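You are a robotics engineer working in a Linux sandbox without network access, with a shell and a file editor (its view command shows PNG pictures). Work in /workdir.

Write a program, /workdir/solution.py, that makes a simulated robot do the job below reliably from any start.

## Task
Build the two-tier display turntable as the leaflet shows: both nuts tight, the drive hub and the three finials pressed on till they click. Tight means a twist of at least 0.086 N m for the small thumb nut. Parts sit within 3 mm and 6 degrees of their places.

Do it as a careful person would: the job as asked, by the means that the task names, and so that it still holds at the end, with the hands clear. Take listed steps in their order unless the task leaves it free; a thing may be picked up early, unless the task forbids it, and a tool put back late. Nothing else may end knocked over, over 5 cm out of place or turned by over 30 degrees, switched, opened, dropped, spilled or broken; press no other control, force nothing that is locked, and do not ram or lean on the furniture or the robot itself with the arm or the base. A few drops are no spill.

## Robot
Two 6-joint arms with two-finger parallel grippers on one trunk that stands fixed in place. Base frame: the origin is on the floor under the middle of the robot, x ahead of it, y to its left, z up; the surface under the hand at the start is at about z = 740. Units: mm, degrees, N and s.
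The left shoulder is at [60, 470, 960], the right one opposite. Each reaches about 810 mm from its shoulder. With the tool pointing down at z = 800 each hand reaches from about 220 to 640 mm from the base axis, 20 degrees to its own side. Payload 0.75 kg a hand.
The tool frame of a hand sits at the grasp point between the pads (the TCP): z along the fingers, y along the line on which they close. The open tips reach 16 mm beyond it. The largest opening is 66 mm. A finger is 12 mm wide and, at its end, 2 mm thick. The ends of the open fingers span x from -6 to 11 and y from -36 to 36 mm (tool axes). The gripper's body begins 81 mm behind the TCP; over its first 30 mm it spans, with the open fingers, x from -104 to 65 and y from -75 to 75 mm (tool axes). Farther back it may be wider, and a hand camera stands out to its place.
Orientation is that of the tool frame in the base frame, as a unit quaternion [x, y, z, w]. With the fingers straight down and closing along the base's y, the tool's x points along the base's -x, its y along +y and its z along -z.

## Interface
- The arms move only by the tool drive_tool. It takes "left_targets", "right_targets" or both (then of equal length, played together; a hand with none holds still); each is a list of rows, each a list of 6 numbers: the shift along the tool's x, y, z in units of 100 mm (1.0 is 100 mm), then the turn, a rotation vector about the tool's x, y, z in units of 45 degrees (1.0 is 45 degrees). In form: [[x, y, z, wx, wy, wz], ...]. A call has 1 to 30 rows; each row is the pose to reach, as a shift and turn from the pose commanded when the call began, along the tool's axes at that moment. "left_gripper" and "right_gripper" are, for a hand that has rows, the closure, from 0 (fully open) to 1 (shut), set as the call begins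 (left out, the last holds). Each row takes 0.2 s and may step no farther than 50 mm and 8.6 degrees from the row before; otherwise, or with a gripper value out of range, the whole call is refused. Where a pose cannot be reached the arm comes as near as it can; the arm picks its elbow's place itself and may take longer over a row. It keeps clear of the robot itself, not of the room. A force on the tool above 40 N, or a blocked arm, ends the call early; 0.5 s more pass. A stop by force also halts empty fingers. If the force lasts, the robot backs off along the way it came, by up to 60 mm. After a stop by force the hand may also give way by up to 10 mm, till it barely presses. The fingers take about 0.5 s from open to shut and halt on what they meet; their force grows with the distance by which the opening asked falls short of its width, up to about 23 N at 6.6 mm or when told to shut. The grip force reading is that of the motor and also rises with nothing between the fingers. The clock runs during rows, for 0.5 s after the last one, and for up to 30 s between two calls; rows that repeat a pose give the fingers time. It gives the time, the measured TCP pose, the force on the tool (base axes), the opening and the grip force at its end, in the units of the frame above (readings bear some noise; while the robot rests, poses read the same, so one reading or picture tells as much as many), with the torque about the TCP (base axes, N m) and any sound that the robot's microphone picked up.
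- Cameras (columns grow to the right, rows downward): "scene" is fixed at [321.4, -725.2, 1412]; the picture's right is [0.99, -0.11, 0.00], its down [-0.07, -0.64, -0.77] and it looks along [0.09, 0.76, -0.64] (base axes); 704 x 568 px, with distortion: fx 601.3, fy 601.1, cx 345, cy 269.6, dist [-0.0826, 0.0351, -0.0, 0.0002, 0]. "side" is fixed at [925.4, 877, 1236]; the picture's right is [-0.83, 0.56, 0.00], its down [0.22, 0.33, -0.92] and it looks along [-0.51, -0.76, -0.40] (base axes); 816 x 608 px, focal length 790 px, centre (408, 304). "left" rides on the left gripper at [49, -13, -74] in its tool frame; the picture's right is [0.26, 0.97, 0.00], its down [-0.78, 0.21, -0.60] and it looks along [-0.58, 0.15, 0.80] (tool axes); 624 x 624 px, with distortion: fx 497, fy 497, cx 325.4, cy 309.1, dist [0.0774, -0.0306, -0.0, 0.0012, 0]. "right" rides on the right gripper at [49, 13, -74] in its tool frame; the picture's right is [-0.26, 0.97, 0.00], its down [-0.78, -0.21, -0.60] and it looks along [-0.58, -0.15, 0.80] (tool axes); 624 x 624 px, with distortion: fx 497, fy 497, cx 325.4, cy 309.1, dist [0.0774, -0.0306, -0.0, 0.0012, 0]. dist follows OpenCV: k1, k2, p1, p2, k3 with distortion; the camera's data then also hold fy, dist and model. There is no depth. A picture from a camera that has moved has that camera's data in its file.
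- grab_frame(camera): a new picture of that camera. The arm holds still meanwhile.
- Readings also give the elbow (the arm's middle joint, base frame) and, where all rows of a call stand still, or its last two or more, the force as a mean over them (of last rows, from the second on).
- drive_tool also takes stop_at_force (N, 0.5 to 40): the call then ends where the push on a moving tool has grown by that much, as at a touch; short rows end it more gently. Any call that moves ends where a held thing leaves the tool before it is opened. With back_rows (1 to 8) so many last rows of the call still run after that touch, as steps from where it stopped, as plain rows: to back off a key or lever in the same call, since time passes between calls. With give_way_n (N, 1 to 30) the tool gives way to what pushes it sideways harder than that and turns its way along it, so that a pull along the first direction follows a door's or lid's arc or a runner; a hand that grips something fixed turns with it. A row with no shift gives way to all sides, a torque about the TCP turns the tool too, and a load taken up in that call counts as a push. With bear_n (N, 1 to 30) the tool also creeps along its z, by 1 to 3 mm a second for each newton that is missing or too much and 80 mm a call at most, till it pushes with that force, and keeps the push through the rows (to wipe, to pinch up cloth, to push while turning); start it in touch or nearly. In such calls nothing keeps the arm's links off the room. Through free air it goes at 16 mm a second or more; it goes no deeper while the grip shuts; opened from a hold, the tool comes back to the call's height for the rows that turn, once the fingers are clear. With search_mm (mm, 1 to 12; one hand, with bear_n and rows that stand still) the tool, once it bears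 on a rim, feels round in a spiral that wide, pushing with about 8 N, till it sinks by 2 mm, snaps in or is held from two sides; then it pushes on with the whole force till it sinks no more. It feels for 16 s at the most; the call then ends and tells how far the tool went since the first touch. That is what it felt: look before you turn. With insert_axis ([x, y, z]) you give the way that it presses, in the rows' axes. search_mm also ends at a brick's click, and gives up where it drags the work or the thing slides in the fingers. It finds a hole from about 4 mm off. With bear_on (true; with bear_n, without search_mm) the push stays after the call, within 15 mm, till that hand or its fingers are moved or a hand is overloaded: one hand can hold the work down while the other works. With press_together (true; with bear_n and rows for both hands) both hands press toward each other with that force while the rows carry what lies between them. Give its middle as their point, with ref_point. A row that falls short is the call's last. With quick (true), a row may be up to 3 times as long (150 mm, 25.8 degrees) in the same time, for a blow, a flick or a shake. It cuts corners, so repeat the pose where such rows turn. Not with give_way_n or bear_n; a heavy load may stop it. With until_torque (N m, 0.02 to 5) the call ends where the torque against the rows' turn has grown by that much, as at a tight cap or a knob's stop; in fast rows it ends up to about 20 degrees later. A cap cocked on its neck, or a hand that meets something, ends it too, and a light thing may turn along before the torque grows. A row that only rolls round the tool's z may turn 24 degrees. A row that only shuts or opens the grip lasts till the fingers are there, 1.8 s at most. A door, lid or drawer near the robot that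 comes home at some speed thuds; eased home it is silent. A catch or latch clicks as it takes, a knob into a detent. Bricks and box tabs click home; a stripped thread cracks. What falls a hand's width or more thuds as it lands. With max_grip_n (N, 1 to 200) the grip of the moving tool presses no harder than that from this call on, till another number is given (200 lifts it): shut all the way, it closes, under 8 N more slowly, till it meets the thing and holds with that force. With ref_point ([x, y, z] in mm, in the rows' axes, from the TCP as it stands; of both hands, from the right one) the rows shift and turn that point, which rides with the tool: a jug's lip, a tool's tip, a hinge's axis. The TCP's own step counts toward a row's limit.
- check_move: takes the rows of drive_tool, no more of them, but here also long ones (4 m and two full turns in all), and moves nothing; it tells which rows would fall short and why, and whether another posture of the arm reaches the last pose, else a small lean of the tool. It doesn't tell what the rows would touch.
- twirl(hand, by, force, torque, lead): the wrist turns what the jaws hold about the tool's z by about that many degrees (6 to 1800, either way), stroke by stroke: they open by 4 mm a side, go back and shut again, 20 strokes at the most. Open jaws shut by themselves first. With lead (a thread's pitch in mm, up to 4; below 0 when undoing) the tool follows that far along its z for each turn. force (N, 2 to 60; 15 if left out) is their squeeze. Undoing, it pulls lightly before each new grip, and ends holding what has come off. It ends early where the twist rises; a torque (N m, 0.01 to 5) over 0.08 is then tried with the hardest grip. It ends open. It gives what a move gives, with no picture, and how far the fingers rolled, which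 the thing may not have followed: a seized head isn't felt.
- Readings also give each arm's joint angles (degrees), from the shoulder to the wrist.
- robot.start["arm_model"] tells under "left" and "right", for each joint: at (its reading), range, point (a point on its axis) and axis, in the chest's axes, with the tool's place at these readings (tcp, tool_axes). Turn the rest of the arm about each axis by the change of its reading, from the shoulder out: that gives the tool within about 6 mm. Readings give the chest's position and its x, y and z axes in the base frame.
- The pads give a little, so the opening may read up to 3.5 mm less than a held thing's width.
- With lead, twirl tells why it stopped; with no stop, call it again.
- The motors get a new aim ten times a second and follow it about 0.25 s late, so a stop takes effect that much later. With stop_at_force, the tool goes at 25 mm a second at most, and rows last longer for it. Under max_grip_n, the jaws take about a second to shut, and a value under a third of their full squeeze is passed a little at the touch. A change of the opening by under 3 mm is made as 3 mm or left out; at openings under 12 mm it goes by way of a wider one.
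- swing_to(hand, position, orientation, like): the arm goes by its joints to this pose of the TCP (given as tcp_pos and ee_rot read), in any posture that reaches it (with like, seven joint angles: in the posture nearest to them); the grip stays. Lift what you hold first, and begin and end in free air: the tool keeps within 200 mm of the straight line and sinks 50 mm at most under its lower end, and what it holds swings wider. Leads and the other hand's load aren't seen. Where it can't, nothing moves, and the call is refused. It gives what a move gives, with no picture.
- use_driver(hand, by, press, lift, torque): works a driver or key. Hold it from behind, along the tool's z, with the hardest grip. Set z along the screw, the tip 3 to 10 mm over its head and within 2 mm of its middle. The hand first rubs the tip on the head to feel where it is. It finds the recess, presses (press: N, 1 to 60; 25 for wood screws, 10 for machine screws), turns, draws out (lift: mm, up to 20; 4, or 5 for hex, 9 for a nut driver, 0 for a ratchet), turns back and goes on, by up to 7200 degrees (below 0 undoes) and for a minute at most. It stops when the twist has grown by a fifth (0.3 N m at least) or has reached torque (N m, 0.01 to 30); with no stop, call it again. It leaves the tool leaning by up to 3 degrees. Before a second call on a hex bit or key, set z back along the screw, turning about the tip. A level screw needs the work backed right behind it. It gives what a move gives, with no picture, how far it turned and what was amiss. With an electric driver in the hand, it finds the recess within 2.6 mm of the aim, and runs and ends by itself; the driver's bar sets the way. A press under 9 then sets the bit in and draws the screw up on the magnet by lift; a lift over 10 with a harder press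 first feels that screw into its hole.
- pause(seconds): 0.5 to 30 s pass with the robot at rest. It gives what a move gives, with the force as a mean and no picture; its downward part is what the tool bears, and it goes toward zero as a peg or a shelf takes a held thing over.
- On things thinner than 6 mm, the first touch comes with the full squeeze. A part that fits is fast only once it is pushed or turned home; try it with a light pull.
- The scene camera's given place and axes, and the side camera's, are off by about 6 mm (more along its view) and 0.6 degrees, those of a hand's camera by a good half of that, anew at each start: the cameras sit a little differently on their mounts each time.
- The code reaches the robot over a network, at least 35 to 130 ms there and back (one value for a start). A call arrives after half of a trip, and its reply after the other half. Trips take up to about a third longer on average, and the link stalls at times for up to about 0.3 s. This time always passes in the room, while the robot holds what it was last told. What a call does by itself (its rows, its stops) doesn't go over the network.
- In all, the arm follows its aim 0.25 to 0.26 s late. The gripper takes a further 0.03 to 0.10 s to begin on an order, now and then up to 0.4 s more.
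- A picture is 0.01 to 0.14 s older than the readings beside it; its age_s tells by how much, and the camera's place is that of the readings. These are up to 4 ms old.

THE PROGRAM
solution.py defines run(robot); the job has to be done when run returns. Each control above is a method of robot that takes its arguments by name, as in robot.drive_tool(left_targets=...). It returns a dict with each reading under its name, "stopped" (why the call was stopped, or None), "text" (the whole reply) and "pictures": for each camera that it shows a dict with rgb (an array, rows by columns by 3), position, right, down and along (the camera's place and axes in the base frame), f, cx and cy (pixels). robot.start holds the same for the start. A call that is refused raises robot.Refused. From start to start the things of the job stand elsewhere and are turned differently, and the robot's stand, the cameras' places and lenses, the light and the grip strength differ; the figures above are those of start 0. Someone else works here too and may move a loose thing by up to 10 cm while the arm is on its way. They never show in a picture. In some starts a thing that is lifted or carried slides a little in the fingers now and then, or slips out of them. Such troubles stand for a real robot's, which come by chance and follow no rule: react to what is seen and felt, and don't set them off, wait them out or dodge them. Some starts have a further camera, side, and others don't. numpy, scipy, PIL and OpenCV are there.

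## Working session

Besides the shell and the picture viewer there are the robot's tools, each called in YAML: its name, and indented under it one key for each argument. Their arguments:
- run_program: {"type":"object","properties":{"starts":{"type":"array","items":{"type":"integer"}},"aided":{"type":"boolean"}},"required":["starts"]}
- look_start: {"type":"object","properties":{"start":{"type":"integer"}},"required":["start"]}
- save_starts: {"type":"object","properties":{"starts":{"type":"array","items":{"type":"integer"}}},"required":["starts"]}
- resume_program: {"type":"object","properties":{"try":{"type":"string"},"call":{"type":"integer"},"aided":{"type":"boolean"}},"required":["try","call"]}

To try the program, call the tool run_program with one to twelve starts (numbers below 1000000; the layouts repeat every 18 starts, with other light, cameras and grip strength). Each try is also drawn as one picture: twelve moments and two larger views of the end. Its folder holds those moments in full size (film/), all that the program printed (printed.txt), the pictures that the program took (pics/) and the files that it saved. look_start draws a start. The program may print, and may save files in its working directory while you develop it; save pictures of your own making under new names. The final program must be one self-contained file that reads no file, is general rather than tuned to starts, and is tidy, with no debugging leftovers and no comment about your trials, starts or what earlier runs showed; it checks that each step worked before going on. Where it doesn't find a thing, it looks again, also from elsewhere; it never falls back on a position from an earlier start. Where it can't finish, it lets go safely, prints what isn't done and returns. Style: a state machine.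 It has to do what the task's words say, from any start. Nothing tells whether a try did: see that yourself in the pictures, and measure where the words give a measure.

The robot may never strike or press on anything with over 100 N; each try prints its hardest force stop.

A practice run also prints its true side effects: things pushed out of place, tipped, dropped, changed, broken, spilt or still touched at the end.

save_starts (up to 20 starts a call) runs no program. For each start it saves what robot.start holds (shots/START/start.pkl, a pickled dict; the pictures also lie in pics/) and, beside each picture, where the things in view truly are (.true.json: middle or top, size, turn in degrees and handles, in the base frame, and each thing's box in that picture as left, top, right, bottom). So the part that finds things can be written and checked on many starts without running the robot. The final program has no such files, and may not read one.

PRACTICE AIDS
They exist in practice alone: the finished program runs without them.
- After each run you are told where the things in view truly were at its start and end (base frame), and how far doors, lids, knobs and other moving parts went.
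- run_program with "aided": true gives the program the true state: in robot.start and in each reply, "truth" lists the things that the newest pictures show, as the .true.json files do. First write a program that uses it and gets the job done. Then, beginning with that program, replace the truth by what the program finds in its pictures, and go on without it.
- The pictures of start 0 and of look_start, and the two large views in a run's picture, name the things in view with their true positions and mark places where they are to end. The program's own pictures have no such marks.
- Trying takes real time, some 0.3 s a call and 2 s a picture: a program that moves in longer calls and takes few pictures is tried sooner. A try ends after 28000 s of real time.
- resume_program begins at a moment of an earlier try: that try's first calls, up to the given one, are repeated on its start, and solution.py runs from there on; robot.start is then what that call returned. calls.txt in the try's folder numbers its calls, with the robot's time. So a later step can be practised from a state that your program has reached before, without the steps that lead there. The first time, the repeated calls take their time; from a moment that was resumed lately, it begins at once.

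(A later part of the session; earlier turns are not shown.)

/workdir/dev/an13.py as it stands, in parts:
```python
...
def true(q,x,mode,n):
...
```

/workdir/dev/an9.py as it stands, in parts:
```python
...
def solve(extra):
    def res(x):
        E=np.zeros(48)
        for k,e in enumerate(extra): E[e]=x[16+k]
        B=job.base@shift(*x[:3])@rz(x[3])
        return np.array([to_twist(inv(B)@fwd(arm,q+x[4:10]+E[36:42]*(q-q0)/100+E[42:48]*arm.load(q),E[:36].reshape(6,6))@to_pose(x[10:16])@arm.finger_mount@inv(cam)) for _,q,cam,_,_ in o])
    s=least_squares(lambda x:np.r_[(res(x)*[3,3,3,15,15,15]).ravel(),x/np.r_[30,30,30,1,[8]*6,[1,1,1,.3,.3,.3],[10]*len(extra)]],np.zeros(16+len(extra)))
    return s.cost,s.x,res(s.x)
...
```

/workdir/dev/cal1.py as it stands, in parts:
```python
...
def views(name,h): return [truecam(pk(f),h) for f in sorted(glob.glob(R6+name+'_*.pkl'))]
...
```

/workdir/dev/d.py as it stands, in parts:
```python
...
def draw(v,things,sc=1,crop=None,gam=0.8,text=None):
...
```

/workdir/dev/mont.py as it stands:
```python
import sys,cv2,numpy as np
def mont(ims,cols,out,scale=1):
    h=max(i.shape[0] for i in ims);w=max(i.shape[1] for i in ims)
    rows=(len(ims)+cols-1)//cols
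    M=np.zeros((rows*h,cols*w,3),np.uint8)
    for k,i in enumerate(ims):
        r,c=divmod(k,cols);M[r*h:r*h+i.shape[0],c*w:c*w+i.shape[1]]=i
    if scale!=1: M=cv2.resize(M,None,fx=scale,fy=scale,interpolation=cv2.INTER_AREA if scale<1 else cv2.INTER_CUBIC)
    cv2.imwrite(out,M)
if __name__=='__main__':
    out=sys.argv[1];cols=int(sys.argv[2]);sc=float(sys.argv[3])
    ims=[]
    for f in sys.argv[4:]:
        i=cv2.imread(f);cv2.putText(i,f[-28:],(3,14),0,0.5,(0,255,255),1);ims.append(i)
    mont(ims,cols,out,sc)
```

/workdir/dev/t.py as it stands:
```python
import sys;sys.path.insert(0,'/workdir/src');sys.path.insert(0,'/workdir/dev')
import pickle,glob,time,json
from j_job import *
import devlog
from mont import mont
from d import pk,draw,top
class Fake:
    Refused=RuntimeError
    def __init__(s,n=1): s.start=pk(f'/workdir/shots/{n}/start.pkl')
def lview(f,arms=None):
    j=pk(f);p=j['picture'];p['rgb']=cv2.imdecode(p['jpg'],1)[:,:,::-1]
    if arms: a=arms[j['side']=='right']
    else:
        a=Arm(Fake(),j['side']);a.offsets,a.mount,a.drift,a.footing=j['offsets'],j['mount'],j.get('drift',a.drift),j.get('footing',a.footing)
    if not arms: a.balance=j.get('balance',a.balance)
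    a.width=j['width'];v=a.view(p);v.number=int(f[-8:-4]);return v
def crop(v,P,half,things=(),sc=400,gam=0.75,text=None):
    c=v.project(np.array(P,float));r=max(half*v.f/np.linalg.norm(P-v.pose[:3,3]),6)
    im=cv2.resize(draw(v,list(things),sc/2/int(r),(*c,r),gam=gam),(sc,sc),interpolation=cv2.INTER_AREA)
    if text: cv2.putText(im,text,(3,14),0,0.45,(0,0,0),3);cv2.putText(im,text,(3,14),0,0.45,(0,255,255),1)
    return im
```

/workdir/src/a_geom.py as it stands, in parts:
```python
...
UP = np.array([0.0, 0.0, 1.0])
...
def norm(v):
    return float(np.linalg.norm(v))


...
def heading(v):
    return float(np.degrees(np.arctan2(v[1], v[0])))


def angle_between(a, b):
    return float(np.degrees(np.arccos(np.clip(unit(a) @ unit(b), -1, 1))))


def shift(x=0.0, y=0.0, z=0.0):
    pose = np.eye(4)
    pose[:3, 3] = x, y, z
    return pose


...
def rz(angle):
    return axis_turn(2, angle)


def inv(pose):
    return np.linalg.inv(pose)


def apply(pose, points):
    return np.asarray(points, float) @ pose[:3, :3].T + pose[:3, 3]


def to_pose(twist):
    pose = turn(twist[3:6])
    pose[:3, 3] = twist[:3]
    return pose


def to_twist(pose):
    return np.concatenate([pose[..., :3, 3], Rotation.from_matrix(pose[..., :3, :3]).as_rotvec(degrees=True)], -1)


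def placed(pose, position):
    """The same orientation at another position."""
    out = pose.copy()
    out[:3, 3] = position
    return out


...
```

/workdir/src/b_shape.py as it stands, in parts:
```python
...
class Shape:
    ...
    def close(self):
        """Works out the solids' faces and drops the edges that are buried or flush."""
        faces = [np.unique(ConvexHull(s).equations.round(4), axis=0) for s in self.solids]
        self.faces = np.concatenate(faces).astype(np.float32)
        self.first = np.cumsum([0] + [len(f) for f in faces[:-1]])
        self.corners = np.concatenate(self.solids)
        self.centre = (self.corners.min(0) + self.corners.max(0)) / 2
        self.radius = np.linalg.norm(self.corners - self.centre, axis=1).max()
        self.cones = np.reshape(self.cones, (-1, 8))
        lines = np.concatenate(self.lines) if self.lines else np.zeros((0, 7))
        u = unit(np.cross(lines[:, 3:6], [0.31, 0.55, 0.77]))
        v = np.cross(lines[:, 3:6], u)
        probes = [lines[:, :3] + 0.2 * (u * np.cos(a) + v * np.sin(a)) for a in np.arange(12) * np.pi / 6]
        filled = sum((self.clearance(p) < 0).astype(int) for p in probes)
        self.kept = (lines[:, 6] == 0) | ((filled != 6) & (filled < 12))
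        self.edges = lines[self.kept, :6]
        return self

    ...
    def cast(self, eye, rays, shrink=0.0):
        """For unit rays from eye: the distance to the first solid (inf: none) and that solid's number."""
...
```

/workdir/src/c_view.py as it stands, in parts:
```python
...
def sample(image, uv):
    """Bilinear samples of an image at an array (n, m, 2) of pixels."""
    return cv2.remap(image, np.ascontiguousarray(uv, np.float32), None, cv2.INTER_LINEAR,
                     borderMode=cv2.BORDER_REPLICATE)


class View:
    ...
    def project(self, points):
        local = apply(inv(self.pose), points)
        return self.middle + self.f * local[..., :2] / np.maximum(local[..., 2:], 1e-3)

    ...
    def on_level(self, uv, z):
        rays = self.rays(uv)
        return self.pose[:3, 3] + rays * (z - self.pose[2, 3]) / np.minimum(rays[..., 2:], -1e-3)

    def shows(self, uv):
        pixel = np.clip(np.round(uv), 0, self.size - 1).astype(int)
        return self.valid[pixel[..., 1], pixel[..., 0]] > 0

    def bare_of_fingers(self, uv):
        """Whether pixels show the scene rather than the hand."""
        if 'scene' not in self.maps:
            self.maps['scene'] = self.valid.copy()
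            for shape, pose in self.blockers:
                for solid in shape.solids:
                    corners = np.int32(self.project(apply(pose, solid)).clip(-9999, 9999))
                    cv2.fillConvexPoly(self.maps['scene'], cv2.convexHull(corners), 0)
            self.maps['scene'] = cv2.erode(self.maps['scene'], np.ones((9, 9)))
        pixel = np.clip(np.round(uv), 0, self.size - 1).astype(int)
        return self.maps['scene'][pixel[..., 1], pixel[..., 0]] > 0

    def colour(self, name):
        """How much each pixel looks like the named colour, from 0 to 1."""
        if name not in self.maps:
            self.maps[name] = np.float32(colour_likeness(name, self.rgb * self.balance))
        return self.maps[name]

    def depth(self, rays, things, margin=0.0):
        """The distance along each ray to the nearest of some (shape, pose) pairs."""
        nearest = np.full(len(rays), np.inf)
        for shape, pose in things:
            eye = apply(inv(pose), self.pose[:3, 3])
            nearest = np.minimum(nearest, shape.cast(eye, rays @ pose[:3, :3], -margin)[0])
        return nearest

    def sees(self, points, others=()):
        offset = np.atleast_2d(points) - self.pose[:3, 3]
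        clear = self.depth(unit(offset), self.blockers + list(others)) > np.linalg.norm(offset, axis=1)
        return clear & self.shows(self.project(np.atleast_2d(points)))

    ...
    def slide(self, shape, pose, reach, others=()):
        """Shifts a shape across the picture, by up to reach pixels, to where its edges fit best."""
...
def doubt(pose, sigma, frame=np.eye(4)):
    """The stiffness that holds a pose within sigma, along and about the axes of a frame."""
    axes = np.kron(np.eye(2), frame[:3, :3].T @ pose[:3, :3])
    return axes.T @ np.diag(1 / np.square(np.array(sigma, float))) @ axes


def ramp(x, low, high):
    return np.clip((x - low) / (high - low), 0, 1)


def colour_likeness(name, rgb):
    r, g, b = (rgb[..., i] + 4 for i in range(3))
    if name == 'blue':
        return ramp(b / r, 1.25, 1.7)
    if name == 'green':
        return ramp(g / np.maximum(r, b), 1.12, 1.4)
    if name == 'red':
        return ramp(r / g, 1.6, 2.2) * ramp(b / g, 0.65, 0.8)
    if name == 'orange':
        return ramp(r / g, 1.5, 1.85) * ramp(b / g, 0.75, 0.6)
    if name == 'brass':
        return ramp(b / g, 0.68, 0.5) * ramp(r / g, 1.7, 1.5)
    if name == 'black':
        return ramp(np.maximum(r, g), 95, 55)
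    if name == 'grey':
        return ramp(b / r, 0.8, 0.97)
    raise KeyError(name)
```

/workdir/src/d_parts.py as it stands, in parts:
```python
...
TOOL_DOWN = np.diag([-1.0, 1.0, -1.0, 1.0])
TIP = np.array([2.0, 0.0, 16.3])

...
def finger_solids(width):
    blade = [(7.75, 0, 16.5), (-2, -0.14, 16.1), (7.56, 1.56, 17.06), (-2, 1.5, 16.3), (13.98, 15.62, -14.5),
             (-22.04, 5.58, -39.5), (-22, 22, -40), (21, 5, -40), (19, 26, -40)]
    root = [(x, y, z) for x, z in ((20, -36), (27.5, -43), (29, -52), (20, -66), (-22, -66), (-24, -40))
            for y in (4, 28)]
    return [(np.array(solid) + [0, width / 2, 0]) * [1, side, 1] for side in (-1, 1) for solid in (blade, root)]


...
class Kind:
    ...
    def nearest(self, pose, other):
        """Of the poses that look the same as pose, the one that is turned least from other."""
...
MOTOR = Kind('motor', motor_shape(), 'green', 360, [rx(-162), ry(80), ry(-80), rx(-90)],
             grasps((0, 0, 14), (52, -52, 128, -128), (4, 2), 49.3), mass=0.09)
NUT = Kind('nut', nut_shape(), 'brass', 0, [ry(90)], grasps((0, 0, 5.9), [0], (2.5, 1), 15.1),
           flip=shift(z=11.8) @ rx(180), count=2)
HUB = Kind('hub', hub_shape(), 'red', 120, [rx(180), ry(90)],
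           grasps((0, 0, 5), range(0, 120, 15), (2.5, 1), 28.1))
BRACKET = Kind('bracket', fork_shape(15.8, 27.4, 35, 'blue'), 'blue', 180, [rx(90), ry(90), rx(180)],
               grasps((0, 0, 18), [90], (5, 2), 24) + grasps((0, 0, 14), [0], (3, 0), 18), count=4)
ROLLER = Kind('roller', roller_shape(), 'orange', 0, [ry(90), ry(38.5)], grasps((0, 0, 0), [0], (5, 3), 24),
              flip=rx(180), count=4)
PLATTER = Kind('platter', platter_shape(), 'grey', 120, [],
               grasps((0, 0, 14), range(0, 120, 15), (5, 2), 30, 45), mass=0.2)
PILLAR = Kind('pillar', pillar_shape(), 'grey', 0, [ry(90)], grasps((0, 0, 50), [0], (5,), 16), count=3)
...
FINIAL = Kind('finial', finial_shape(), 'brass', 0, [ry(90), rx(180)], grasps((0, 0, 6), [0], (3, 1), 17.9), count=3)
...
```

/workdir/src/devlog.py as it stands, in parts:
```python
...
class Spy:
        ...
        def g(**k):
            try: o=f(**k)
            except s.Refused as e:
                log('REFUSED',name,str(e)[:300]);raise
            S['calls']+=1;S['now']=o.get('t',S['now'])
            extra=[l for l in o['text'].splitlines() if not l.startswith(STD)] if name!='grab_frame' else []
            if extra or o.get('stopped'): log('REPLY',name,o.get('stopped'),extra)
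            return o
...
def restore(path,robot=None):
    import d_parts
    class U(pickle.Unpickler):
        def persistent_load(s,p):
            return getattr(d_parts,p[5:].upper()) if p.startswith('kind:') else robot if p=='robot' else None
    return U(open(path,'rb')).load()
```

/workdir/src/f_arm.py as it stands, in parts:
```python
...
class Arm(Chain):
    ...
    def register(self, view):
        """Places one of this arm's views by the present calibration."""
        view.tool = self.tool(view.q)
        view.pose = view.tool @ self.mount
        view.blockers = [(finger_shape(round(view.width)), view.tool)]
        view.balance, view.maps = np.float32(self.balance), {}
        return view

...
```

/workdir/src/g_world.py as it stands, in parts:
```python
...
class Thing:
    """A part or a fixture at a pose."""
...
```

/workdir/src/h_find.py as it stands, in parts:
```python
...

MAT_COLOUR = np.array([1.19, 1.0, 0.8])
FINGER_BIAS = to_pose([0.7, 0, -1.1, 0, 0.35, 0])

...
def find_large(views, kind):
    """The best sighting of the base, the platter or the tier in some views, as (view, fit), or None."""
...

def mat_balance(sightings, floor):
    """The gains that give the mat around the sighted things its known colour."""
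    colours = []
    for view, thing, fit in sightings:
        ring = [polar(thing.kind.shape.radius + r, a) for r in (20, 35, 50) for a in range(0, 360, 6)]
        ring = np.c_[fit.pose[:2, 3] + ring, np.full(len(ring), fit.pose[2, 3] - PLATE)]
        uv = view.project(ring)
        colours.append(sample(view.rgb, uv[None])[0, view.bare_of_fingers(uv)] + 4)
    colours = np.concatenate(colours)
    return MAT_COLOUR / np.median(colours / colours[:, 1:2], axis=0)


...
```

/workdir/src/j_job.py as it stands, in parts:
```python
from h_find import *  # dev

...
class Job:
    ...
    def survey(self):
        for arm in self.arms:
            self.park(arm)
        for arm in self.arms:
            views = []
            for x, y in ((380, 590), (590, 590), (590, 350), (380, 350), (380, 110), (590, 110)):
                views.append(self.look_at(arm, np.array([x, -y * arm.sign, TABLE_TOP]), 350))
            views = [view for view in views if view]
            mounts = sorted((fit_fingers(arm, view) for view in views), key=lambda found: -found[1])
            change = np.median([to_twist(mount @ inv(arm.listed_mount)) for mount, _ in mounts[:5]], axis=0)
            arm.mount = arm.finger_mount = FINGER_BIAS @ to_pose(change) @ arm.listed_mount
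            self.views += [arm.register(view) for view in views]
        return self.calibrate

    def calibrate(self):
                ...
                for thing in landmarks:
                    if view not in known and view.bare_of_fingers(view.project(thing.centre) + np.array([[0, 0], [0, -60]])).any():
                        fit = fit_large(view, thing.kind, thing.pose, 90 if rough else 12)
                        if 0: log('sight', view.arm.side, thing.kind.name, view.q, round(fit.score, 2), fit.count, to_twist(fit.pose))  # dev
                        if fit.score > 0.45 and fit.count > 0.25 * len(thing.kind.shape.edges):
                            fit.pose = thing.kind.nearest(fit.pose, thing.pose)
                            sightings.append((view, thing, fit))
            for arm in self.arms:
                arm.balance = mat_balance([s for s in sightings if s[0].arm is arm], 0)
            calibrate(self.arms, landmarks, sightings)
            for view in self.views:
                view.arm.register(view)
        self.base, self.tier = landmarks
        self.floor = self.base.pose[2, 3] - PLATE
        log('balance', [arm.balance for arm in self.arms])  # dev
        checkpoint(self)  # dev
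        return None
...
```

```bash
cd /workdir; export OMP_NUM_THREADS=1 OPENBLAS_NUM_THREADS=1; for s in 0 3 8 12 13 17; do echo == $s; tail -n 8 runs/013_start$s/log.txt | tail -n 7 | tr -s ' \n' ' ' | cut -c1-600; echo; grep rms runs/013_start$s/log.txt | tail -1 | cut -c1-170; done
cat > dev/v3.py <<'E'
from t import *
def load(run):
    job=devlog.restore(sorted(glob.glob(f'runs/{run}/ck/*.pkl'))[0]);job.views=[lview(f,job.arms) for f in sorted(glob.glob(f'runs/{run}/views/*.pkl'))];return job
ims=[]
for run,ks in (('013_start0',(4,10)),('013_start8',(4,10)),('013_start12',(4,10)),('013_start17',(4,10))):
    job=load(run)
    for k in ks:
        v=job.views[k];im=draw(v,[],gam=1);ims.append(im)
        o=np.zeros_like(im,np.float32)
        for n,c in dict(blue=(255,0,0),green=(0,255,0),red=(0,0,255),orange=(0,128,255),brass=(0,255,255),grey=(110,110,110)).items(): o+=v.colour(n)[...,None]*np.float32(c)
        ims.append(o.clip(0,255).astype(np.uint8))
mont(ims,4,'dev/v/a.png',0.72)
E
python dev/v3.py
```

```text
== 0
[63 115s 123r] calibrated 27 rms [0.2 0.3 0.4 0.3 0.3 0.1 0.2 0.6 0.2 0.3 0.4 0.5 0.3 0.3 0.3 0.3 0.4 0.3 0.4 0.6 0.6 0.3 0.5 0.3 0.6 0.6 0.3] [[-0.6 -0.11 -0.05 2.58 1.03 1.91] [ 3.32 2.94 6.74 0.01 0.03 -0.08] [-0.2 -0.21 0.5 0.2 -0.07 -0. ] [-0.14 -0.09 -0.08 -0.23 1.37 -3.16] [ 0.51 1.64 3.94 -0.01 -0.03 0.08] [ 0.02 -0.1 0.3 -0.03 -0.11 -0. ]] [array([488.59, 89.92, 767.38, 0.1 , -0.05, -0.18]), array([ 592.42, -220.24, 767.52, 0.01, -0.04, -0.2 ])] [63 115s 123r] balance [array([1.09, 1. , 0.97]), array([1.06, 1. , 0.99])] 

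[63 115s 123r] calibrated 27 rms [0.2 0.3 0.4 0.3 0.3 0.1 0.2 0.6 0.2 0.3 0.4 0.5 0.3 0.3 0.3 0.3 0.4 0.3 0.4 0.6 0.6 0.3 0.5 0.3 0.6 0.6 0.3] [[-0.6  -0.11 -0.05  2.58  
== 3
[63 114s 115r] calibrated 27 rms [0.5 0.4 0.3 0.5 0.3 0.2 0.2 0.3 0.3 0.2 0.2 0.4 0.3 0.4 0.7 0.5 0.6 0.4 0.3 0.2 0.3 0.4 0.4 0.2 0.3 0.3 0.3] [[ 0.12 -0.08 0.1 -0.28 0.61 -3.28] [-2.59 0.29 -1.11 -0.01 -0.02 -0. ] [-0.23 -0.2 0.49 0.1 -0.12 0. ] [-0.39 -0.01 -0.09 1.1 1.05 -2.1 ] [-2.66 -0.44 -1.83 0.02 0.02 -0. ] [ 0.16 0.04 0.58 -0.03 -0.22 -0. ]] [array([484.12, 140.2 , 759.86, 0.01, 0.05, -0.08]), array([ 588.81, -169.99, 760.08, -0.02, 0.01, -0.06])] [63 114s 115r] balance [array([1.07, 1. , 0.98]), array([1.04, 1. , 1. ])] 

[63 114s 115r] calibrated 27 rms [0.5 0.4 0.3 0.5 0.3 0.2 0.2 0.3 0.3 0.2 0.2 0.4 0.3 0.4 0.7 0.5 0.6 0.4 0.3 0.2 0.3 0.4 0.4 0.2 0.3 0.3 0.3] [[ 0.12 -0.08  0.1  -0.28  
== 8
[62 95s 109r] calibrated 27 rms [0.3 0.2 0.7 0.9 0.6 0.4 0.3 0.4 0.7 0.2 0.7 0.5 0.7 0.5 0.6 0.4 0.4 0.5 0.5 0.3 0.5 0.2 0.5 0.5 0.3 0.5 0.9] [[-1.17 0.1 -0.04 1.05 1. -2.54] [-3.14 5.62 -0.84 0.02 -0.11 0.08] [-0.34 -0.17 0.38 0.12 -0.16 0. ] [-0.49 0.15 -0.59 3.55 -1.09 -1.69] [-1.75 4.23 -0.85 -0.02 0.11 -0.08] [ 0.1 -0.26 -0.13 -0.28 -0.17 -0. ]] [array([485.69, 300.69, 759.24, -0.05, 0.06, 0.84]), array([594.63, -7.37, 760.51, -0.11, -0.05, 0.79])] [62 95s 109r] balance [array([1.11, 1. , 0.92]), array([1.1 , 1. , 0.88])] 

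[62 95s 109r] calibrated 27 rms [0.3 0.2 0.7 0.9 0.6 0.4 0.3 0.4 0.7 0.2 0.7 0.5 0.7 0.5 0.6 0.4 0.4 0.5 0.5 0.3 0.5 0.2 0.5 0.5 0.3 0.5 0.9] [[-1.17  0.1  -0.04  1.05  1
== 12
[62 110s 119r] calibrated 25 rms [0.3 2.2 0.3 0.4 0.4 0.4 0.4 0.7 0.2 0.7 0.4 0.5 0.9 0.5 0.5 0.6 0.3 0.2 0.4 0.3 0.4 0.1 0.2 0.6 0.4] [[-0.6 -0.16 0.27 1.79 0.59 0.53] [ 6.75 0.3 0.94 0.04 0.04 -0.08] [-0.06 -0.23 0.1 0.14 -0. -0. ] [ 0.92 0.54 -0.59 -2.51 -1.96 0.96] [-4.76 0.18 1.25 -0.04 -0.04 0.08] [ 2.42 0.67 -2.14 -0.08 0.01 0. ]] [array([493.47, 190.18, 761.35, 0.17, -0.02, 0.06]), array([ 598.89, -119.69, 760.89, 0.04, -0.01, 0.06])] [62 110s 119r] balance [array([1.07, 1. , 0.94]), array([1.03, 1. , 0.97])] 

[62 110s 119r] calibrated 25 rms [0.3 2.2 0.3 0.4 0.4 0.4 0.4 0.7 0.2 0.7 0.4 0.5 0.9 0.5 0.5 0.6 0.3 0.2 0.4 0.3 0.4 0.1 0.2 0.6 0.4] [[-0.6  -0.16  0.27  1.79  0.59  0.
== 13
[62 92s 106r] calibrated 24 rms [0.4 0.5 0.5 0.6 0.5 0.4 0.4 0.2 0.2 0.4 0.2 0.6 0.2 0.2 0.3 0.3 0.4 0.3 0.4 0.3 0.4 0.4 0.6 0.5] [[-0.96 -0.03 -0.07 2.38 2.98 -2.02] [10.02 5.88 -0.16 0.04 -0.01 -0.02] [-0.19 -0.11 0.71 0.1 -0.09 0. ] [ 0.65 -0.18 0.12 -1.25 2.44 3.26] [14.14 5.52 -2.73 -0.04 0.01 0.02] [-0.04 0.08 -0.09 -0.06 -0.01 0. ]] [array([541.13, 245.56, 761.01, 0.09, 0.01, 0.25]), array([647.51, -63.55, 761.01, -0.01, -0. , 0.22])] [62 92s 106r] balance [array([1.06, 1. , 0.99]), array([1.1 , 1. , 0.96])] 

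[62 92s 106r] calibrated 24 rms [0.4 0.5 0.5 0.6 0.5 0.4 0.4 0.2 0.2 0.4 0.2 0.6 0.2 0.2 0.3 0.3 0.4 0.3 0.4 0.3 0.4 0.4 0.6 0.5] [[-0.96 -0.03 -0.07  2.38  2.98 -2.02]
== 17
[63 100s 107r] calibrated 23 rms [0.4 0.5 0.1 0.2 0.4 0.2 0.2 0.3 0.1 0.2 0.7 0.4 0.2 0.2 0.5 0.4 0.4 0.3 0.5 0.3 0.4 0.2 1. ] [[ 0.6 0.14 -0.07 -2.53 -3.31 -0.89] [-9.76 -0.17 0.41 -0.04 0.01 0.02] [-0.23 -0.15 0.48 0.12 -0.01 0. ] [-0.95 -0.13 -0.06 3.37 -0.08 2.32] [ 3.91 0.49 -1.06 0.04 -0.01 -0.02] [-0.33 -0.08 0.28 -0.1 -0.08 0. ]] [array([492.28, 293.04, 760.54, -0.01, 0.04, 0.15]), array([598.21, -15.9 , 761.35, -0.04, -0.01, 0.13])] [63 100s 107r] balance [array([1.07, 1. , 0.99]), array([1.05, 1. , 1. ])] 

[63 100s 107r] calibrated 23 rms [0.4 0.5 0.1 0.2 0.4 0.2 0.2 0.3 0.1 0.2 0.7 0.4 0.2 0.2 0.5 0.4 0.4 0.3 0.5 0.3 0.4 0.2 1. ] [[ 0.6   0.14 -0.07 -2.53 -3.31 -0.89]
```

View /workdir/dev/v/a.png

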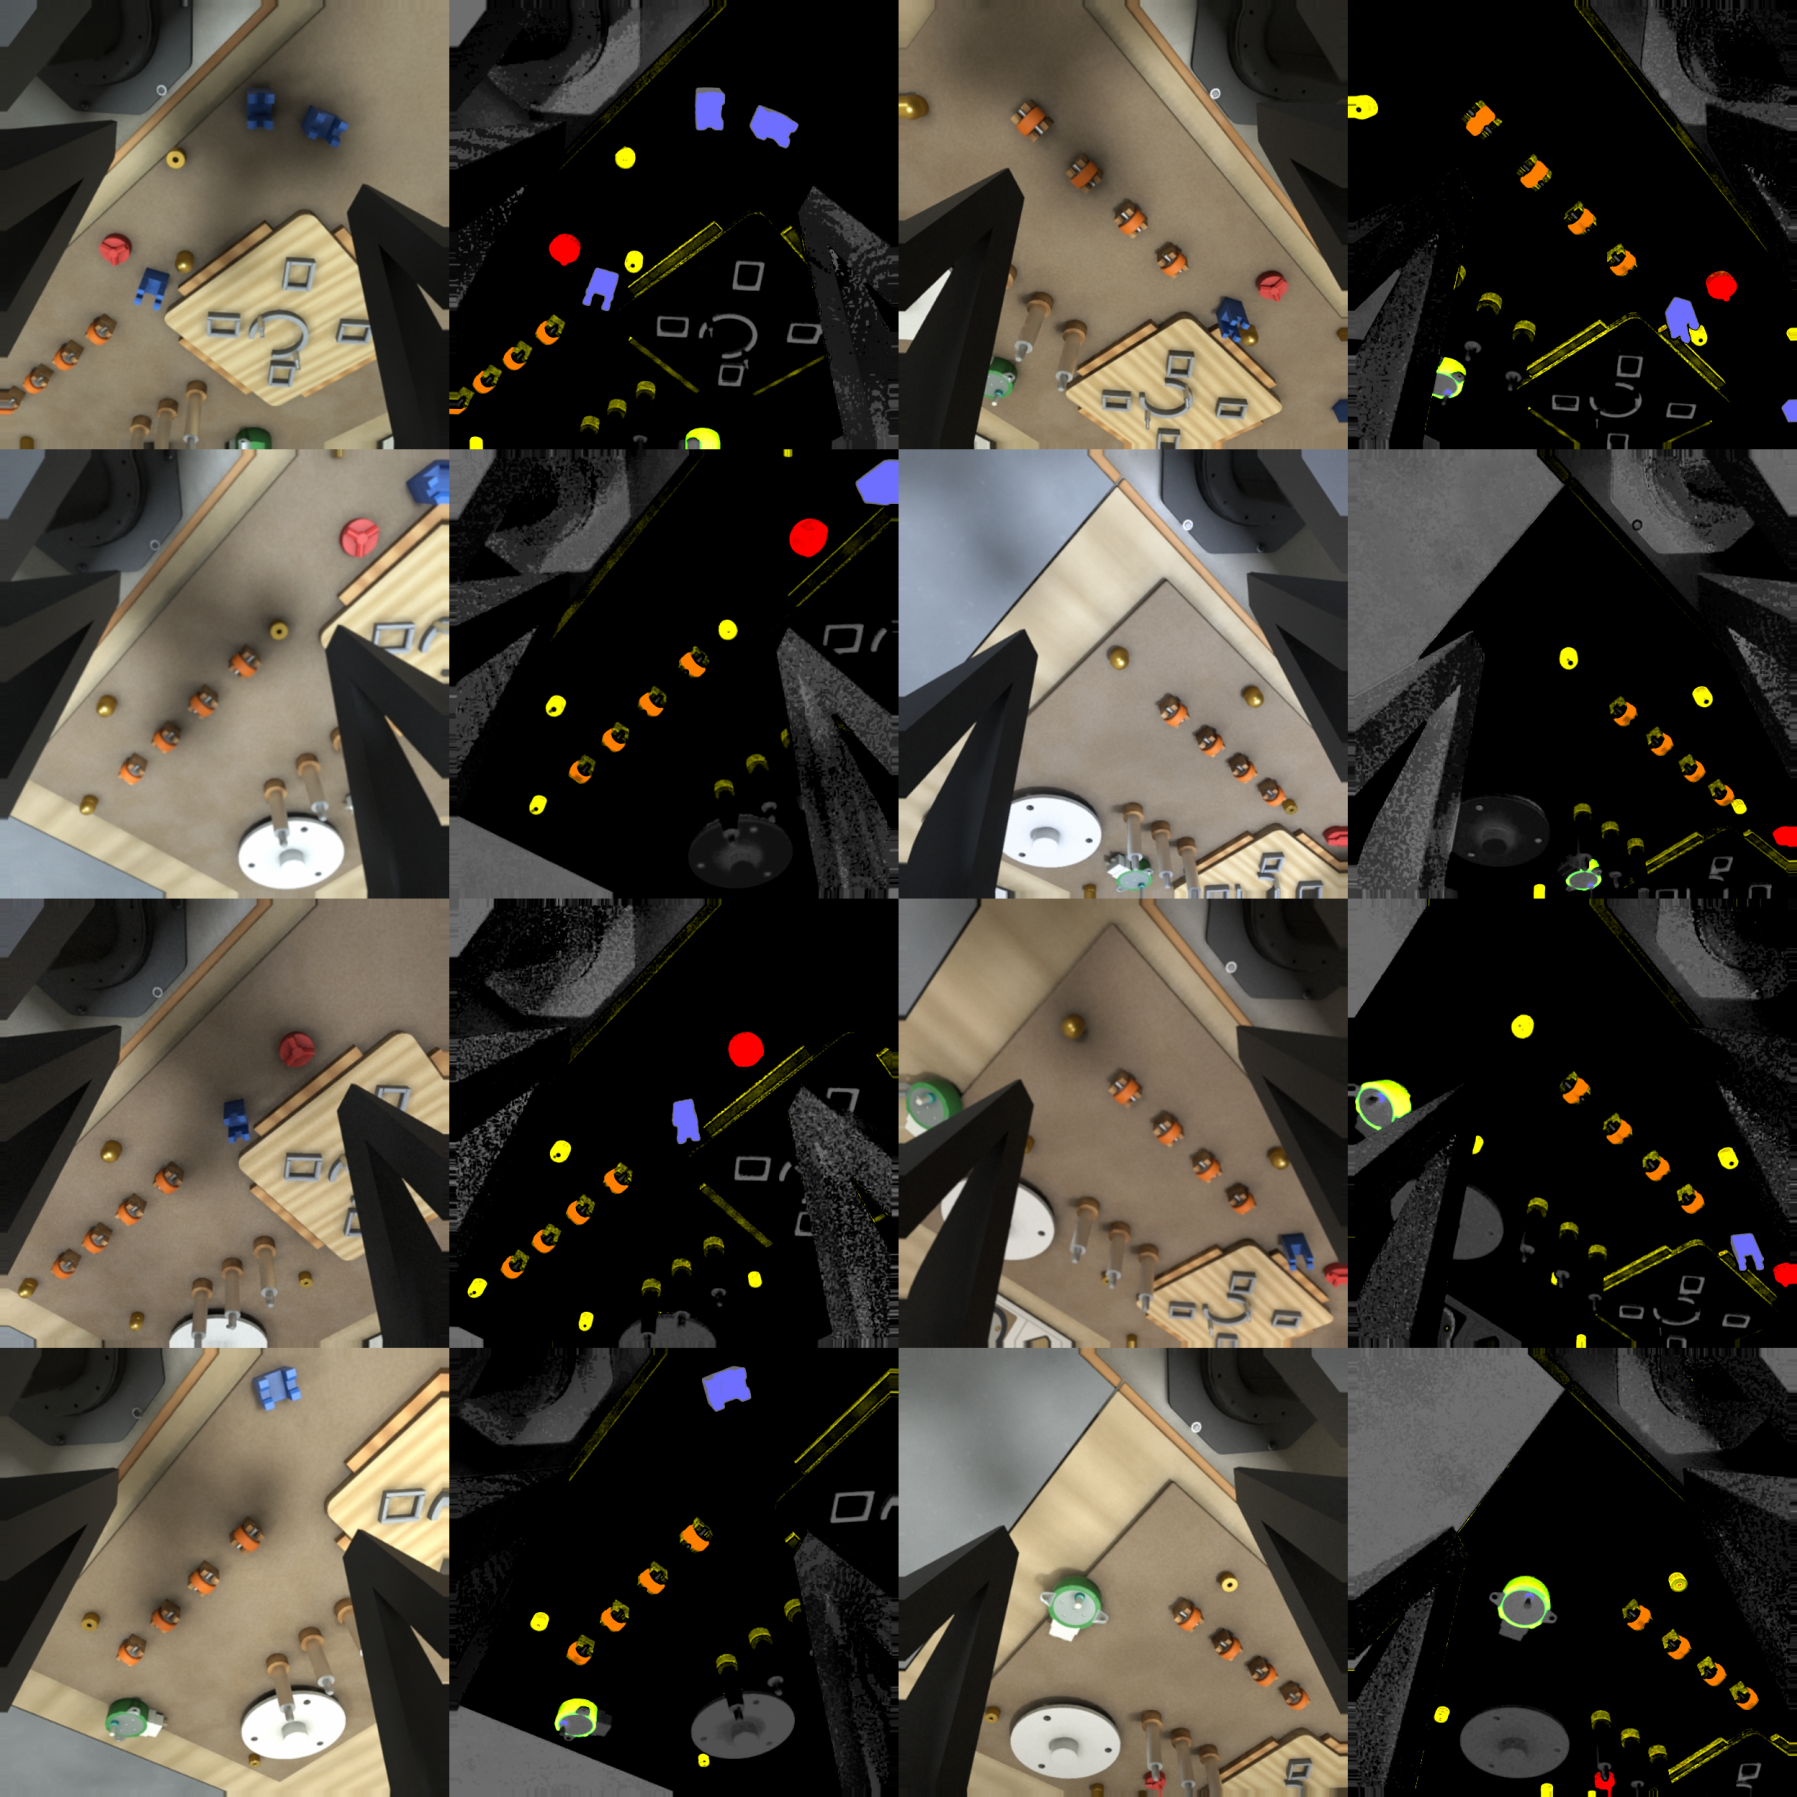

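```bash
cd /workdir; export OMP_NUM_THREADS=1 OPENBLAS_NUM_THREADS=1; python - <<'E'
import sys;sys.path.insert(0,'src')
from a_geom import *
B=to_pose([0.55,0,-0.7,0,0.27,0])
blade = [(7.75, 0, 16.5), (-2, -0.14, 16.1), (7.56, 1.56, 17.06), (-2, 1.5, 16.3), (13.98, 15.62, -14.5),(-22.04, 5.58, -39.5), (-22, 22, -40), (21, 5, -40), (19, 26, -40)]
print(apply(B,blade).round(2).tolist())
def sub(f,a,b,n=1):
    s=open(f).read();assert a in s,(f,a);open(f,'w').write(s.replace(a,b) if n==0 else s.replace(a,b,n))
nb=[tuple(p) for p in apply(B,blade).round(2).tolist()]
sub('src/d_parts.py','''    blade = [(7.75, 0, 16.5), (-2, -0.14, 16.1), (7.56, 1.56, 17.06), (-2, 1.5, 16.3), (13.98, 15.62, -14.5),
             (-22.04, 5.58, -39.5), (-22, 22, -40), (21, 5, -40), (19, 26, -40)]''','    blade = ['+', '.join(map(str,nb[:4]))+',\n             '+str(nb[4])+', '+str(nb[5])+', (-22, 22, -40), (21, 5, -40), (19, 26, -40)]')
sub('src/d_parts.py','TIP = np.array([2.0, 0.0, 16.3])','TIP = np.array([2.6, 0.0, 16.0])')
sub('src/h_find.py','MAT_COLOUR = np.array([1.19, 1.0, 0.8])\nFINGER_BIAS = to_pose([0.7, 0, -1.1, 0, 0.35, 0])','MAT_COLOUR = np.array([1.12, 1.0, 0.825])')
sub('src/j_job.py','FINGER_BIAS @ ','')
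sub('src/h_find.py','def mat_balance(sightings, floor)','def mat_balance(sightings)')
sub('src/j_job.py','is arm], 0)','is arm])')
sub('src/c_view.py','''    def bare_of_fingers(self, uv):
        """Whether pixels show the scene rather than the hand."""
        if 'scene' not in self.maps:
            self.maps['scene'] = self.valid.copy()
            for shape, pose in self.blockers:
                for solid in shape.solids:
                    corners = np.int32(self.project(apply(pose, solid)).clip(-9999, 9999))
                    cv2.fillConvexPoly(self.maps['scene'], cv2.convexHull(corners), 0)
            self.maps['scene'] = cv2.erode(self.maps['scene'], np.ones((9, 9)))
        pixel = np.clip(np.round(uv), 0, self.size - 1).astype(int)
        return self.maps['scene'][pixel[..., 1], pixel[..., 0]] > 0
''','''    def uncovered(self, bodies=(), margin=4):
        """A mask of the pixels that show neither the fingers nor any of some (shape, pose) pairs."""
        mask = self.valid.copy()
        for shape, pose in self.blockers + list(bodies):
            for solid in shape.solids:
                corners = apply(pose, solid)
                if apply(inv(self.pose), corners)[:, 2].min() > 1:
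                    cv2.fillConvexPoly(mask, cv2.convexHull(np.int32(self.project(corners).clip(-9999, 9999))), 0)
        return cv2.erode(mask, np.ones((2 * margin + 1,) * 2))

    def bare_of_fingers(self, uv):
        if 'scene' not in self.maps:
            self.maps['scene'] = self.uncovered()
        return self.shows(uv, self.maps['scene'])

    def scale_at(self, point):
        """Pixels for each mm at a point."""
        return self.f / max(apply(inv(self.pose), point)[2], 20)

    def shrunk(self, factor):
        if factor > 0.8:
            return self
        small = copy(self)
        small.rgb, small.lab, small.valid = (cv2.resize(image, None, None, factor, factor, cv2.INTER_AREA)
                                             for image in (self.rgb, self.lab, self.valid))
        small.f, small.middle = self.f * factor, (self.middle + 0.5) * factor - 0.5
        small.size, small.maps = np.array(small.valid.shape[::-1]), {}
        small.valid[[0, -1]] = small.valid[:, [0, -1]] = 0
        return small
''')
sub('src/c_view.py','''    def shows(self, uv):
        pixel = np.clip(np.round(uv), 0, self.size - 1).astype(int)
        return self.valid[pixel[..., 1], pixel[..., 0]] > 0''','''    def shows(self, uv, mask=None):
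        pixel = np.clip(np.round(uv), 0, self.size - 1).astype(int)
        return (self.valid if mask is None else mask)[pixel[..., 1], pixel[..., 0]] > 0''')
sub('src/c_view.py',"return ramp(b / g, 0.68, 0.5) * ramp(r / g, 1.7, 1.5)","return ramp(b / g, 0.66, 0.5) * ramp(r / g, 1.48, 1.33) * ramp(r / g, 0.85, 0.98)")
sub('src/c_view.py',"return ramp(r / g, 1.5, 1.85) * ramp(b / g, 0.75, 0.6)","return ramp(r / g, 1.45, 1.75) * ramp(b / g, 0.75, 0.62)")
sub('src/c_view.py',"return ramp(r / g, 1.6, 2.2) * ramp(b / g, 0.65, 0.8)","return ramp(r / g, 1.5, 2.0) * ramp(b / g, 0.68, 0.82)")
sub('src/c_view.py',"return ramp(b / r, 0.8, 0.97)","return ramp(b / r, 0.8, 0.96)")
sub('src/b_shape.py',"        self.cones = np.reshape(self.cones, (-1, 8))","""        painted = np.concatenate([s for s, colour in zip(self.solids, self.colours) if colour] or self.solids)
        self.painted = (painted.min(0) + painted.max(0)) / 2
        self.cones = np.reshape(self.cones, (-1, 8))""")
E
cat > src/i_spot.py <<'E'
from h_find import *  # dev

# ---------------------------------------------------------------------------
# Finding small parts by their colour and telling how they lie
# ---------------------------------------------------------------------------

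PATCH_AREAS = {'green': (150, 3500), 'blue': (150, 3000), 'red': (150, 1100), 'orange': (70, 900),
               'brass': (45, 900), 'grey': (50, 420)}
SMALL_KINDS = (MOTOR, BRACKET, HUB, ROLLER, NUT, FINIAL, PILLAR)


def patches(view, colour, level, mask):
    """The middles of the patches of a colour that have about a part's size."""
    shown = np.uint8(view.colour(colour) > 0.55) & mask
    if colour == 'grey':
        shown &= view.lab[..., 0] > 70
    shown = cv2.morphologyEx(cv2.morphologyEx(shown, cv2.MORPH_OPEN, np.ones((2, 2))), cv2.MORPH_CLOSE, np.ones((5, 5)))
    found = []
    for outline in cv2.findContours(shown, cv2.RETR_EXTERNAL, cv2.CHAIN_APPROX_SIMPLE)[0]:
        hull = cv2.moments(cv2.convexHull(outline))
        if hull['m00'] > 25:
            middle = np.array([hull['m10'], hull['m01']]) / hull['m00']
            point = view.on_level(middle, level + (66 if colour == 'grey' else 12))
            low, high = PATCH_AREAS[colour]
            if low < hull['m00'] / view.scale_at(point)**2 < high and norm(point - view.pose[:3, 3]) < 620:
                found.append(middle)
    return found


def overlap(view, kind, pose, others=()):
    """How well the picture's colours around a part agree with its outline, from 0 to 1."""
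    shape, centre = kind.shape, apply(pose, kind.shape.painted)
    span = np.linspace(-1, 1, 32) * ((12 if kind is PILLAR else shape.radius) + 2) * view.scale_at(centre)
    uv = view.project(centre) + np.stack(np.meshgrid(span, span), -1)
    like = sample(view.colour(kind.colour), uv).ravel()
    uv = uv.reshape(-1, 2)
    rays = view.rays(uv)
    distance, which = shape.cast(apply(inv(pose), view.pose[:3, 3]), rays @ pose[:3, :3])
    hit = np.isfinite(distance)
    painted = hit & np.array([colour is not None for colour in shape.colours])[which]
    other = view.depth(rays, list(others), 1.0)
    counts = view.bare_of_fingers(uv) & np.where(hit, painted & (other > distance - 2), np.isinf(other))
    if (painted & counts).sum() < 15:
        return 0.0
    inside, outside = like[counts & painted], like[counts & ~painted]
    return float(inside.sum() / (len(inside) + outside.sum()))


def on_ground(pose, sideways=8, up=3.0, tilt=0.7, turned=20):
    return doubt(pose, [sideways, sideways, up, tilt, tilt, turned])


def refine(view, kind, pose, reach, others=(), tilt=0.7, up=3.0):
    """Fits a part that lies within some mm of a pose; the score also counts its colour."""
    scale = view.scale_at(apply(pose, kind.shape.centre))
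    factor = min(1, 1.6 / scale)
    coarse, stiffness = view.shrunk(factor), on_ground(pose, 2 * reach + 4, up, tilt)
    start = coarse.slide(kind.shape, pose, 2 * int(reach * coarse.f / view.f * scale / 2 + 1), others)[0]
    ray = apply(start, kind.shape.centre) - view.pose[:3, 3]
    start = shift(*(ray * (pose[2, 3] - start[2, 3]) / ray[2])) @ start
    fit = coarse.fit(kind.shape, start, stiffness, (3, 2, 1.3), others)
    fit = view.fit(kind.shape, fit.pose, stiffness, (2.5, 1.5, 1.2), others, start)
    fit.score *= overlap(view, kind, fit.pose, others)**0.7
    return fit


def identify(view, kind, uv, level, others=()):
    """The best fit of a kind of part, lying on a level in any way, to a patch of its colour."""
    scale = view.scale_at(view.on_level(uv, level + 10))
    coarse, options = view.shrunk(min(1, 1.4 / scale)), []
    for number, rest in enumerate(kind.rests):
        upright, scored = abs(rest[2, 2]) > 0.99, []
        for yaw in range(0, max(kind.period, 1) if upright else 360, 15):
            middle = apply(rz(yaw) @ rest, kind.shape.painted)
            pose = shift(*(view.on_level(uv, level + middle[2]) - middle)) @ rz(yaw) @ rest
            scored.append(coarse.slide(kind.shape, pose, 8 if kind is MOTOR else 4, others))
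        for pose, _ in sorted(scored, key=lambda option: -option[1])[:3]:
            fit = refine(view, kind, placed(pose, [*pose[:2, 3], level + rest[2, 3]]), 3, others)
            fit.score *= 1.0 if number == 0 else 0.93
            options.append(fit)
    return max(options, key=lambda fit: fit.score)


def share_seen(view, kind, pose, others=()):
    """The share of a part that lies in the picture and is not hidden."""
    corners = apply(pose, kind.shape.corners[::len(kind.shape.corners) // 24 + 1])
    if apply(inv(view.pose), corners)[:, 2].min() < 20:
        return 0.0
    return float(view.sees(0.9 * corners + 0.1 * corners.mean(0), others).mean())


def merge(kind, pose, fits, stiffness):
    """The pose that agrees best with a first one and with fits from several views."""
    slop = np.diag(np.repeat([0.8, 0.3], 3)**2)
    twists = [to_twist(inv(pose) @ kind.nearest(fit.pose, pose)) for fit in fits]
    weights = [inv(inv(fit.information) + slop) * fit.score for fit in fits]
    trust = np.ones(len(fits))
    for _ in range(5):
        change = np.linalg.solve(stiffness + sum(t * w for t, w in zip(trust, weights)),
                                 sum(t * w @ twist for t, w, twist in zip(trust, weights, twists)))
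        trust = [1 / (1 + (twist - change) @ w @ (twist - change) / 6) for w, twist in zip(weights, twists)]
    return pose @ to_pose(change)


def confirm(views, kind, pose, others=()):
    """A part's pose from all the views that should show it, and how well they show it."""
    centre = apply(pose, kind.shape.centre)
    views = [view for view in views if view.scale_at(centre) > 0.85 and share_seen(view, kind, pose, others) > 0.75]
    views = sorted(views, key=lambda view: -view.scale_at(centre))[:5]
    if not views:
        return pose, 0.0
    fits = [refine(view, kind, pose, 7, others, tilt=8 if kind is MOTOR else 0.7, up=6) for view in views]
    scores = sorted((fit.score for fit in fits), reverse=True)
    return merge(kind, pose, fits, on_ground(pose, 20, 6, 20)), float(np.mean(scores[:3]))
E
cat >> dev/t.py <<'E'
def load(run,n=None):
    job=devlog.restore(sorted(glob.glob(f'runs/{run}/ck/*.pkl'))[0] if n is None else f'runs/{run}/ck/{n:04d}.pkl');job.views=[lview(f,job.arms) for f in sorted(glob.glob(f'runs/{run}/views/*.pkl'))[:28]];return job
def truth(start):
    out={}
    for f in glob.glob(f'shots/{start%18}/pics/*true.json'):
        j=json.load(open(f))
        for t in j if isinstance(j,list) else j['things']: out[(t['name'],*t['centre'])]=t
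    return list(out.values())
E
cat > dev/s1.py <<'E'
from t import *
run=sys.argv[1];job=load(run)
for a in job.arms: a.balance=a.balance*np.array([1.12/1.19,1,.825/.8])
for v in job.views: v.arm.register(v)
t0=time.time()
things=[job.base,job.tier];view,fit=find_large(job.views,PLATTER);things.append(Thing(PLATTER,fit.pose))
for colour in PATCH_AREAS:
  for view in job.views:
    bodies=[t.body for t in things]
    for uv in patches(view,colour,job.floor,view.uncovered(bodies,2)):
        if not view.shows(uv,view.uncovered([t.body for t in things],0)): continue
        out=[]
        for kind in SMALL_KINDS:
            if kind.colour==colour:
                near=[t.body for t in things if norm(view.project(t.centre)-uv)<(t.kind.shape.radius+50)*view.scale_at(t.centre)]
                f=identify(view,kind,uv,job.floor,near);pose,s=confirm(job.views,kind,f.pose,near) if f.score>0.15 else (f.pose,0)
                out.append((s,f.score,kind,pose))
        s,fs,kind,pose=max(out,key=lambda o:o[0])
        if fs>0.15: print(colour,view.number,kind.name,[(round(o[0],2),round(o[1],2)) for o in out],apply(pose,kind.shape.centre).round(),round(heading(pose[:,0])),round(angle_between(pose[:3,2],UP)))
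        if s>0.3: things.append(Thing(kind,pose))
print(time.time()-t0,job.floor)
E
sed -i 's/from h_find import/from i_spot import/' src/j_job.py; python dev/s1.py 013_start0
```

```text
[[8.38, 0.0, 15.76], [-1.37, -0.14, 15.41], [8.19, 1.56, 16.32], [-1.37, 1.5, 15.61], [14.46, 15.62, -15.27], [-21.68, 5.58, -40.1], [-21.64, 22.0, -40.6], [21.36, 5.0, -40.8], [19.36, 26.0, -40.79]]
large platter 13 0.54 0.69 537 [523.77 446.94 762.27  -4.13   2.36  60.51]
green 14 motor [(0.1, 0.16)] [595. -69. 777.] -158 161
green 16 motor [(0.66, 0.69)] [624. -85. 773.] -11 0
blue 6 bracket [(0.79, 0.84)] [312. 503. 774.] 119 0
blue 12 bracket [(0.68, 0.71)] [341. 236. 773.] 29 0
blue 14 bracket [(0.76, 0.84)] [359.  23. 772.] 28 0
blue 14 bracket [(0.68, 0.68)] [299. 209. 773.] 138 0
red 14 hub [(0.7, 0.69)] [310.  24. 762.] 73 0
red 21 hub [(0.26, 0.29)] [ 735. -773.  770.] 119 90
red 21 hub [(0.16, 0.16)] [ 685. -732.  763.] 68 180
orange 14 roller [(0.18, 0.21)] [ 361. -185.  768.] -158 38
orange 14 roller [(0.15, 0.24)] [ 363. -132.  768.] -94 39
orange 14 roller [(0.45, 0.3)] [363. -65. 769.] -91 90
orange 25 roller [(0.45, 0.46)] [ 363. -239.  768.] -90 89
orange 27 roller [(0.36, 0.45)] [ 363. -123.  769.] -98 90
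orange 27 roller [(0.34, 0.6)] [ 363. -181.  768.] 91 90
brass 14 finial [(0.24, 0.25), (0.54, 0.58)] [363.  62. 765.] 4 0
brass 14 nut [(0.68, 0.75), (0.42, 0.39)] [286. 131. 761.] 9 0
brass 21 nut [(0.2, 0.18), (0.18, 0.23)] [ 729. -761.  763.] -123 90
brass 23 nut [(0.56, 0.31), (0.27, 0.17)] [ 584. -357.  754.] 81 90
brass 23 finial [(0.3, 0.59), (0.63, 0.69)] [ 427. -309.  765.] -1 0
brass 25 finial [(0.31, 0.31), (0.65, 0.63)] [ 321. -328.  765.] 3 0
grey 6 pillar [(0.16, 0.22)] [762. 605. 760.] 11 91
grey 14 pillar [(0.0, 0.38)] [ 594. -137.  764.] 165 90
grey 25 pillar [(0.64, 0.32)] [ 503. -160.  795.] 0 0
grey 27 pillar [(0.53, 0.53)] [503. -60. 795.] -3 0
grey 27 pillar [(0.61, 0.56)] [ 503. -110.  795.] 1 0
grey 29 pillar [(0.09, 0.17)] [806.  97. 761.] -104 90
grey 31 pillar [(0.2, 0.17)] [680. 441. 759.] -83 90
grey 33 pillar [(0.21, 0.21)] [681. 412. 760.] 89 90
grey 35 pillar [(0.17, 0.19)] [680. 406. 760.] -101 90
grey 35 pillar [(0.14, 0.43)] [751. 279. 761.] 151 90
grey 37 pillar [(0.14, 0.35)] [676. 384. 763.] -90 90
grey 39 pillar [(0.0, 0.19)] [ 641. -418.  764.] 0 90
grey 41 pillar [(0.19, 0.18)] [674. 449. 763.] 87 90
grey 41 pillar [(0.18, 0.21)] [679. 391. 759.] 90 90
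grey 48 pillar [(0.16, 0.23)] [835.  30. 759.] -17 90
grey 54 pillar [(0.19, 0.17)] [676. 424. 762.] -88 90
16.12731432914734 755.8829871496165
```

```bash
cd /workdir; export OMP_NUM_THREADS=1 OPENBLAS_NUM_THREADS=1; cat > dev/v4.py <<'E'
from t import *
ims=[]
for run,dy in (('013_start0',0),('013_start17',200)):
  job=load(run)
  for a in job.arms: a.balance=a.balance*np.array([1.12/1.19,1,.825/.8])
  for v in job.views: v.arm.register(v)
  for y in (-65,-181):
    P=job.base.pose@shift(-125,y-90,-PLATE)@rz(90);R=P@shift(z=13.35)@ry(90)
    vs=sorted([v for v in job.views if share_seen(v,ROLLER,R)>.9],key=lambda v:-v.scale_at(R[:3,3]))[:5]
    for v in vs:
        o=[(CRADLE.shape,P)];f=refine(v,ROLLER,R,4,o);g=refine(v,ROLLER,R,4)
        ims.append(crop(v,R[:3,3],28,[(ROLLER.shape,f.pose),(CRADLE.shape,P)],sc=360,gam=.9,text=f'{f.score:.2f} {overlap(v,ROLLER,f.pose,o):.2f} | {g.score:.2f} {overlap(v,ROLLER,g.pose):.2f} {heading(f.pose[:,2]):.0f}'))
mont(ims,5,'dev/v/a.png')
E
python dev/v4.py
```

```text
(no output)
```

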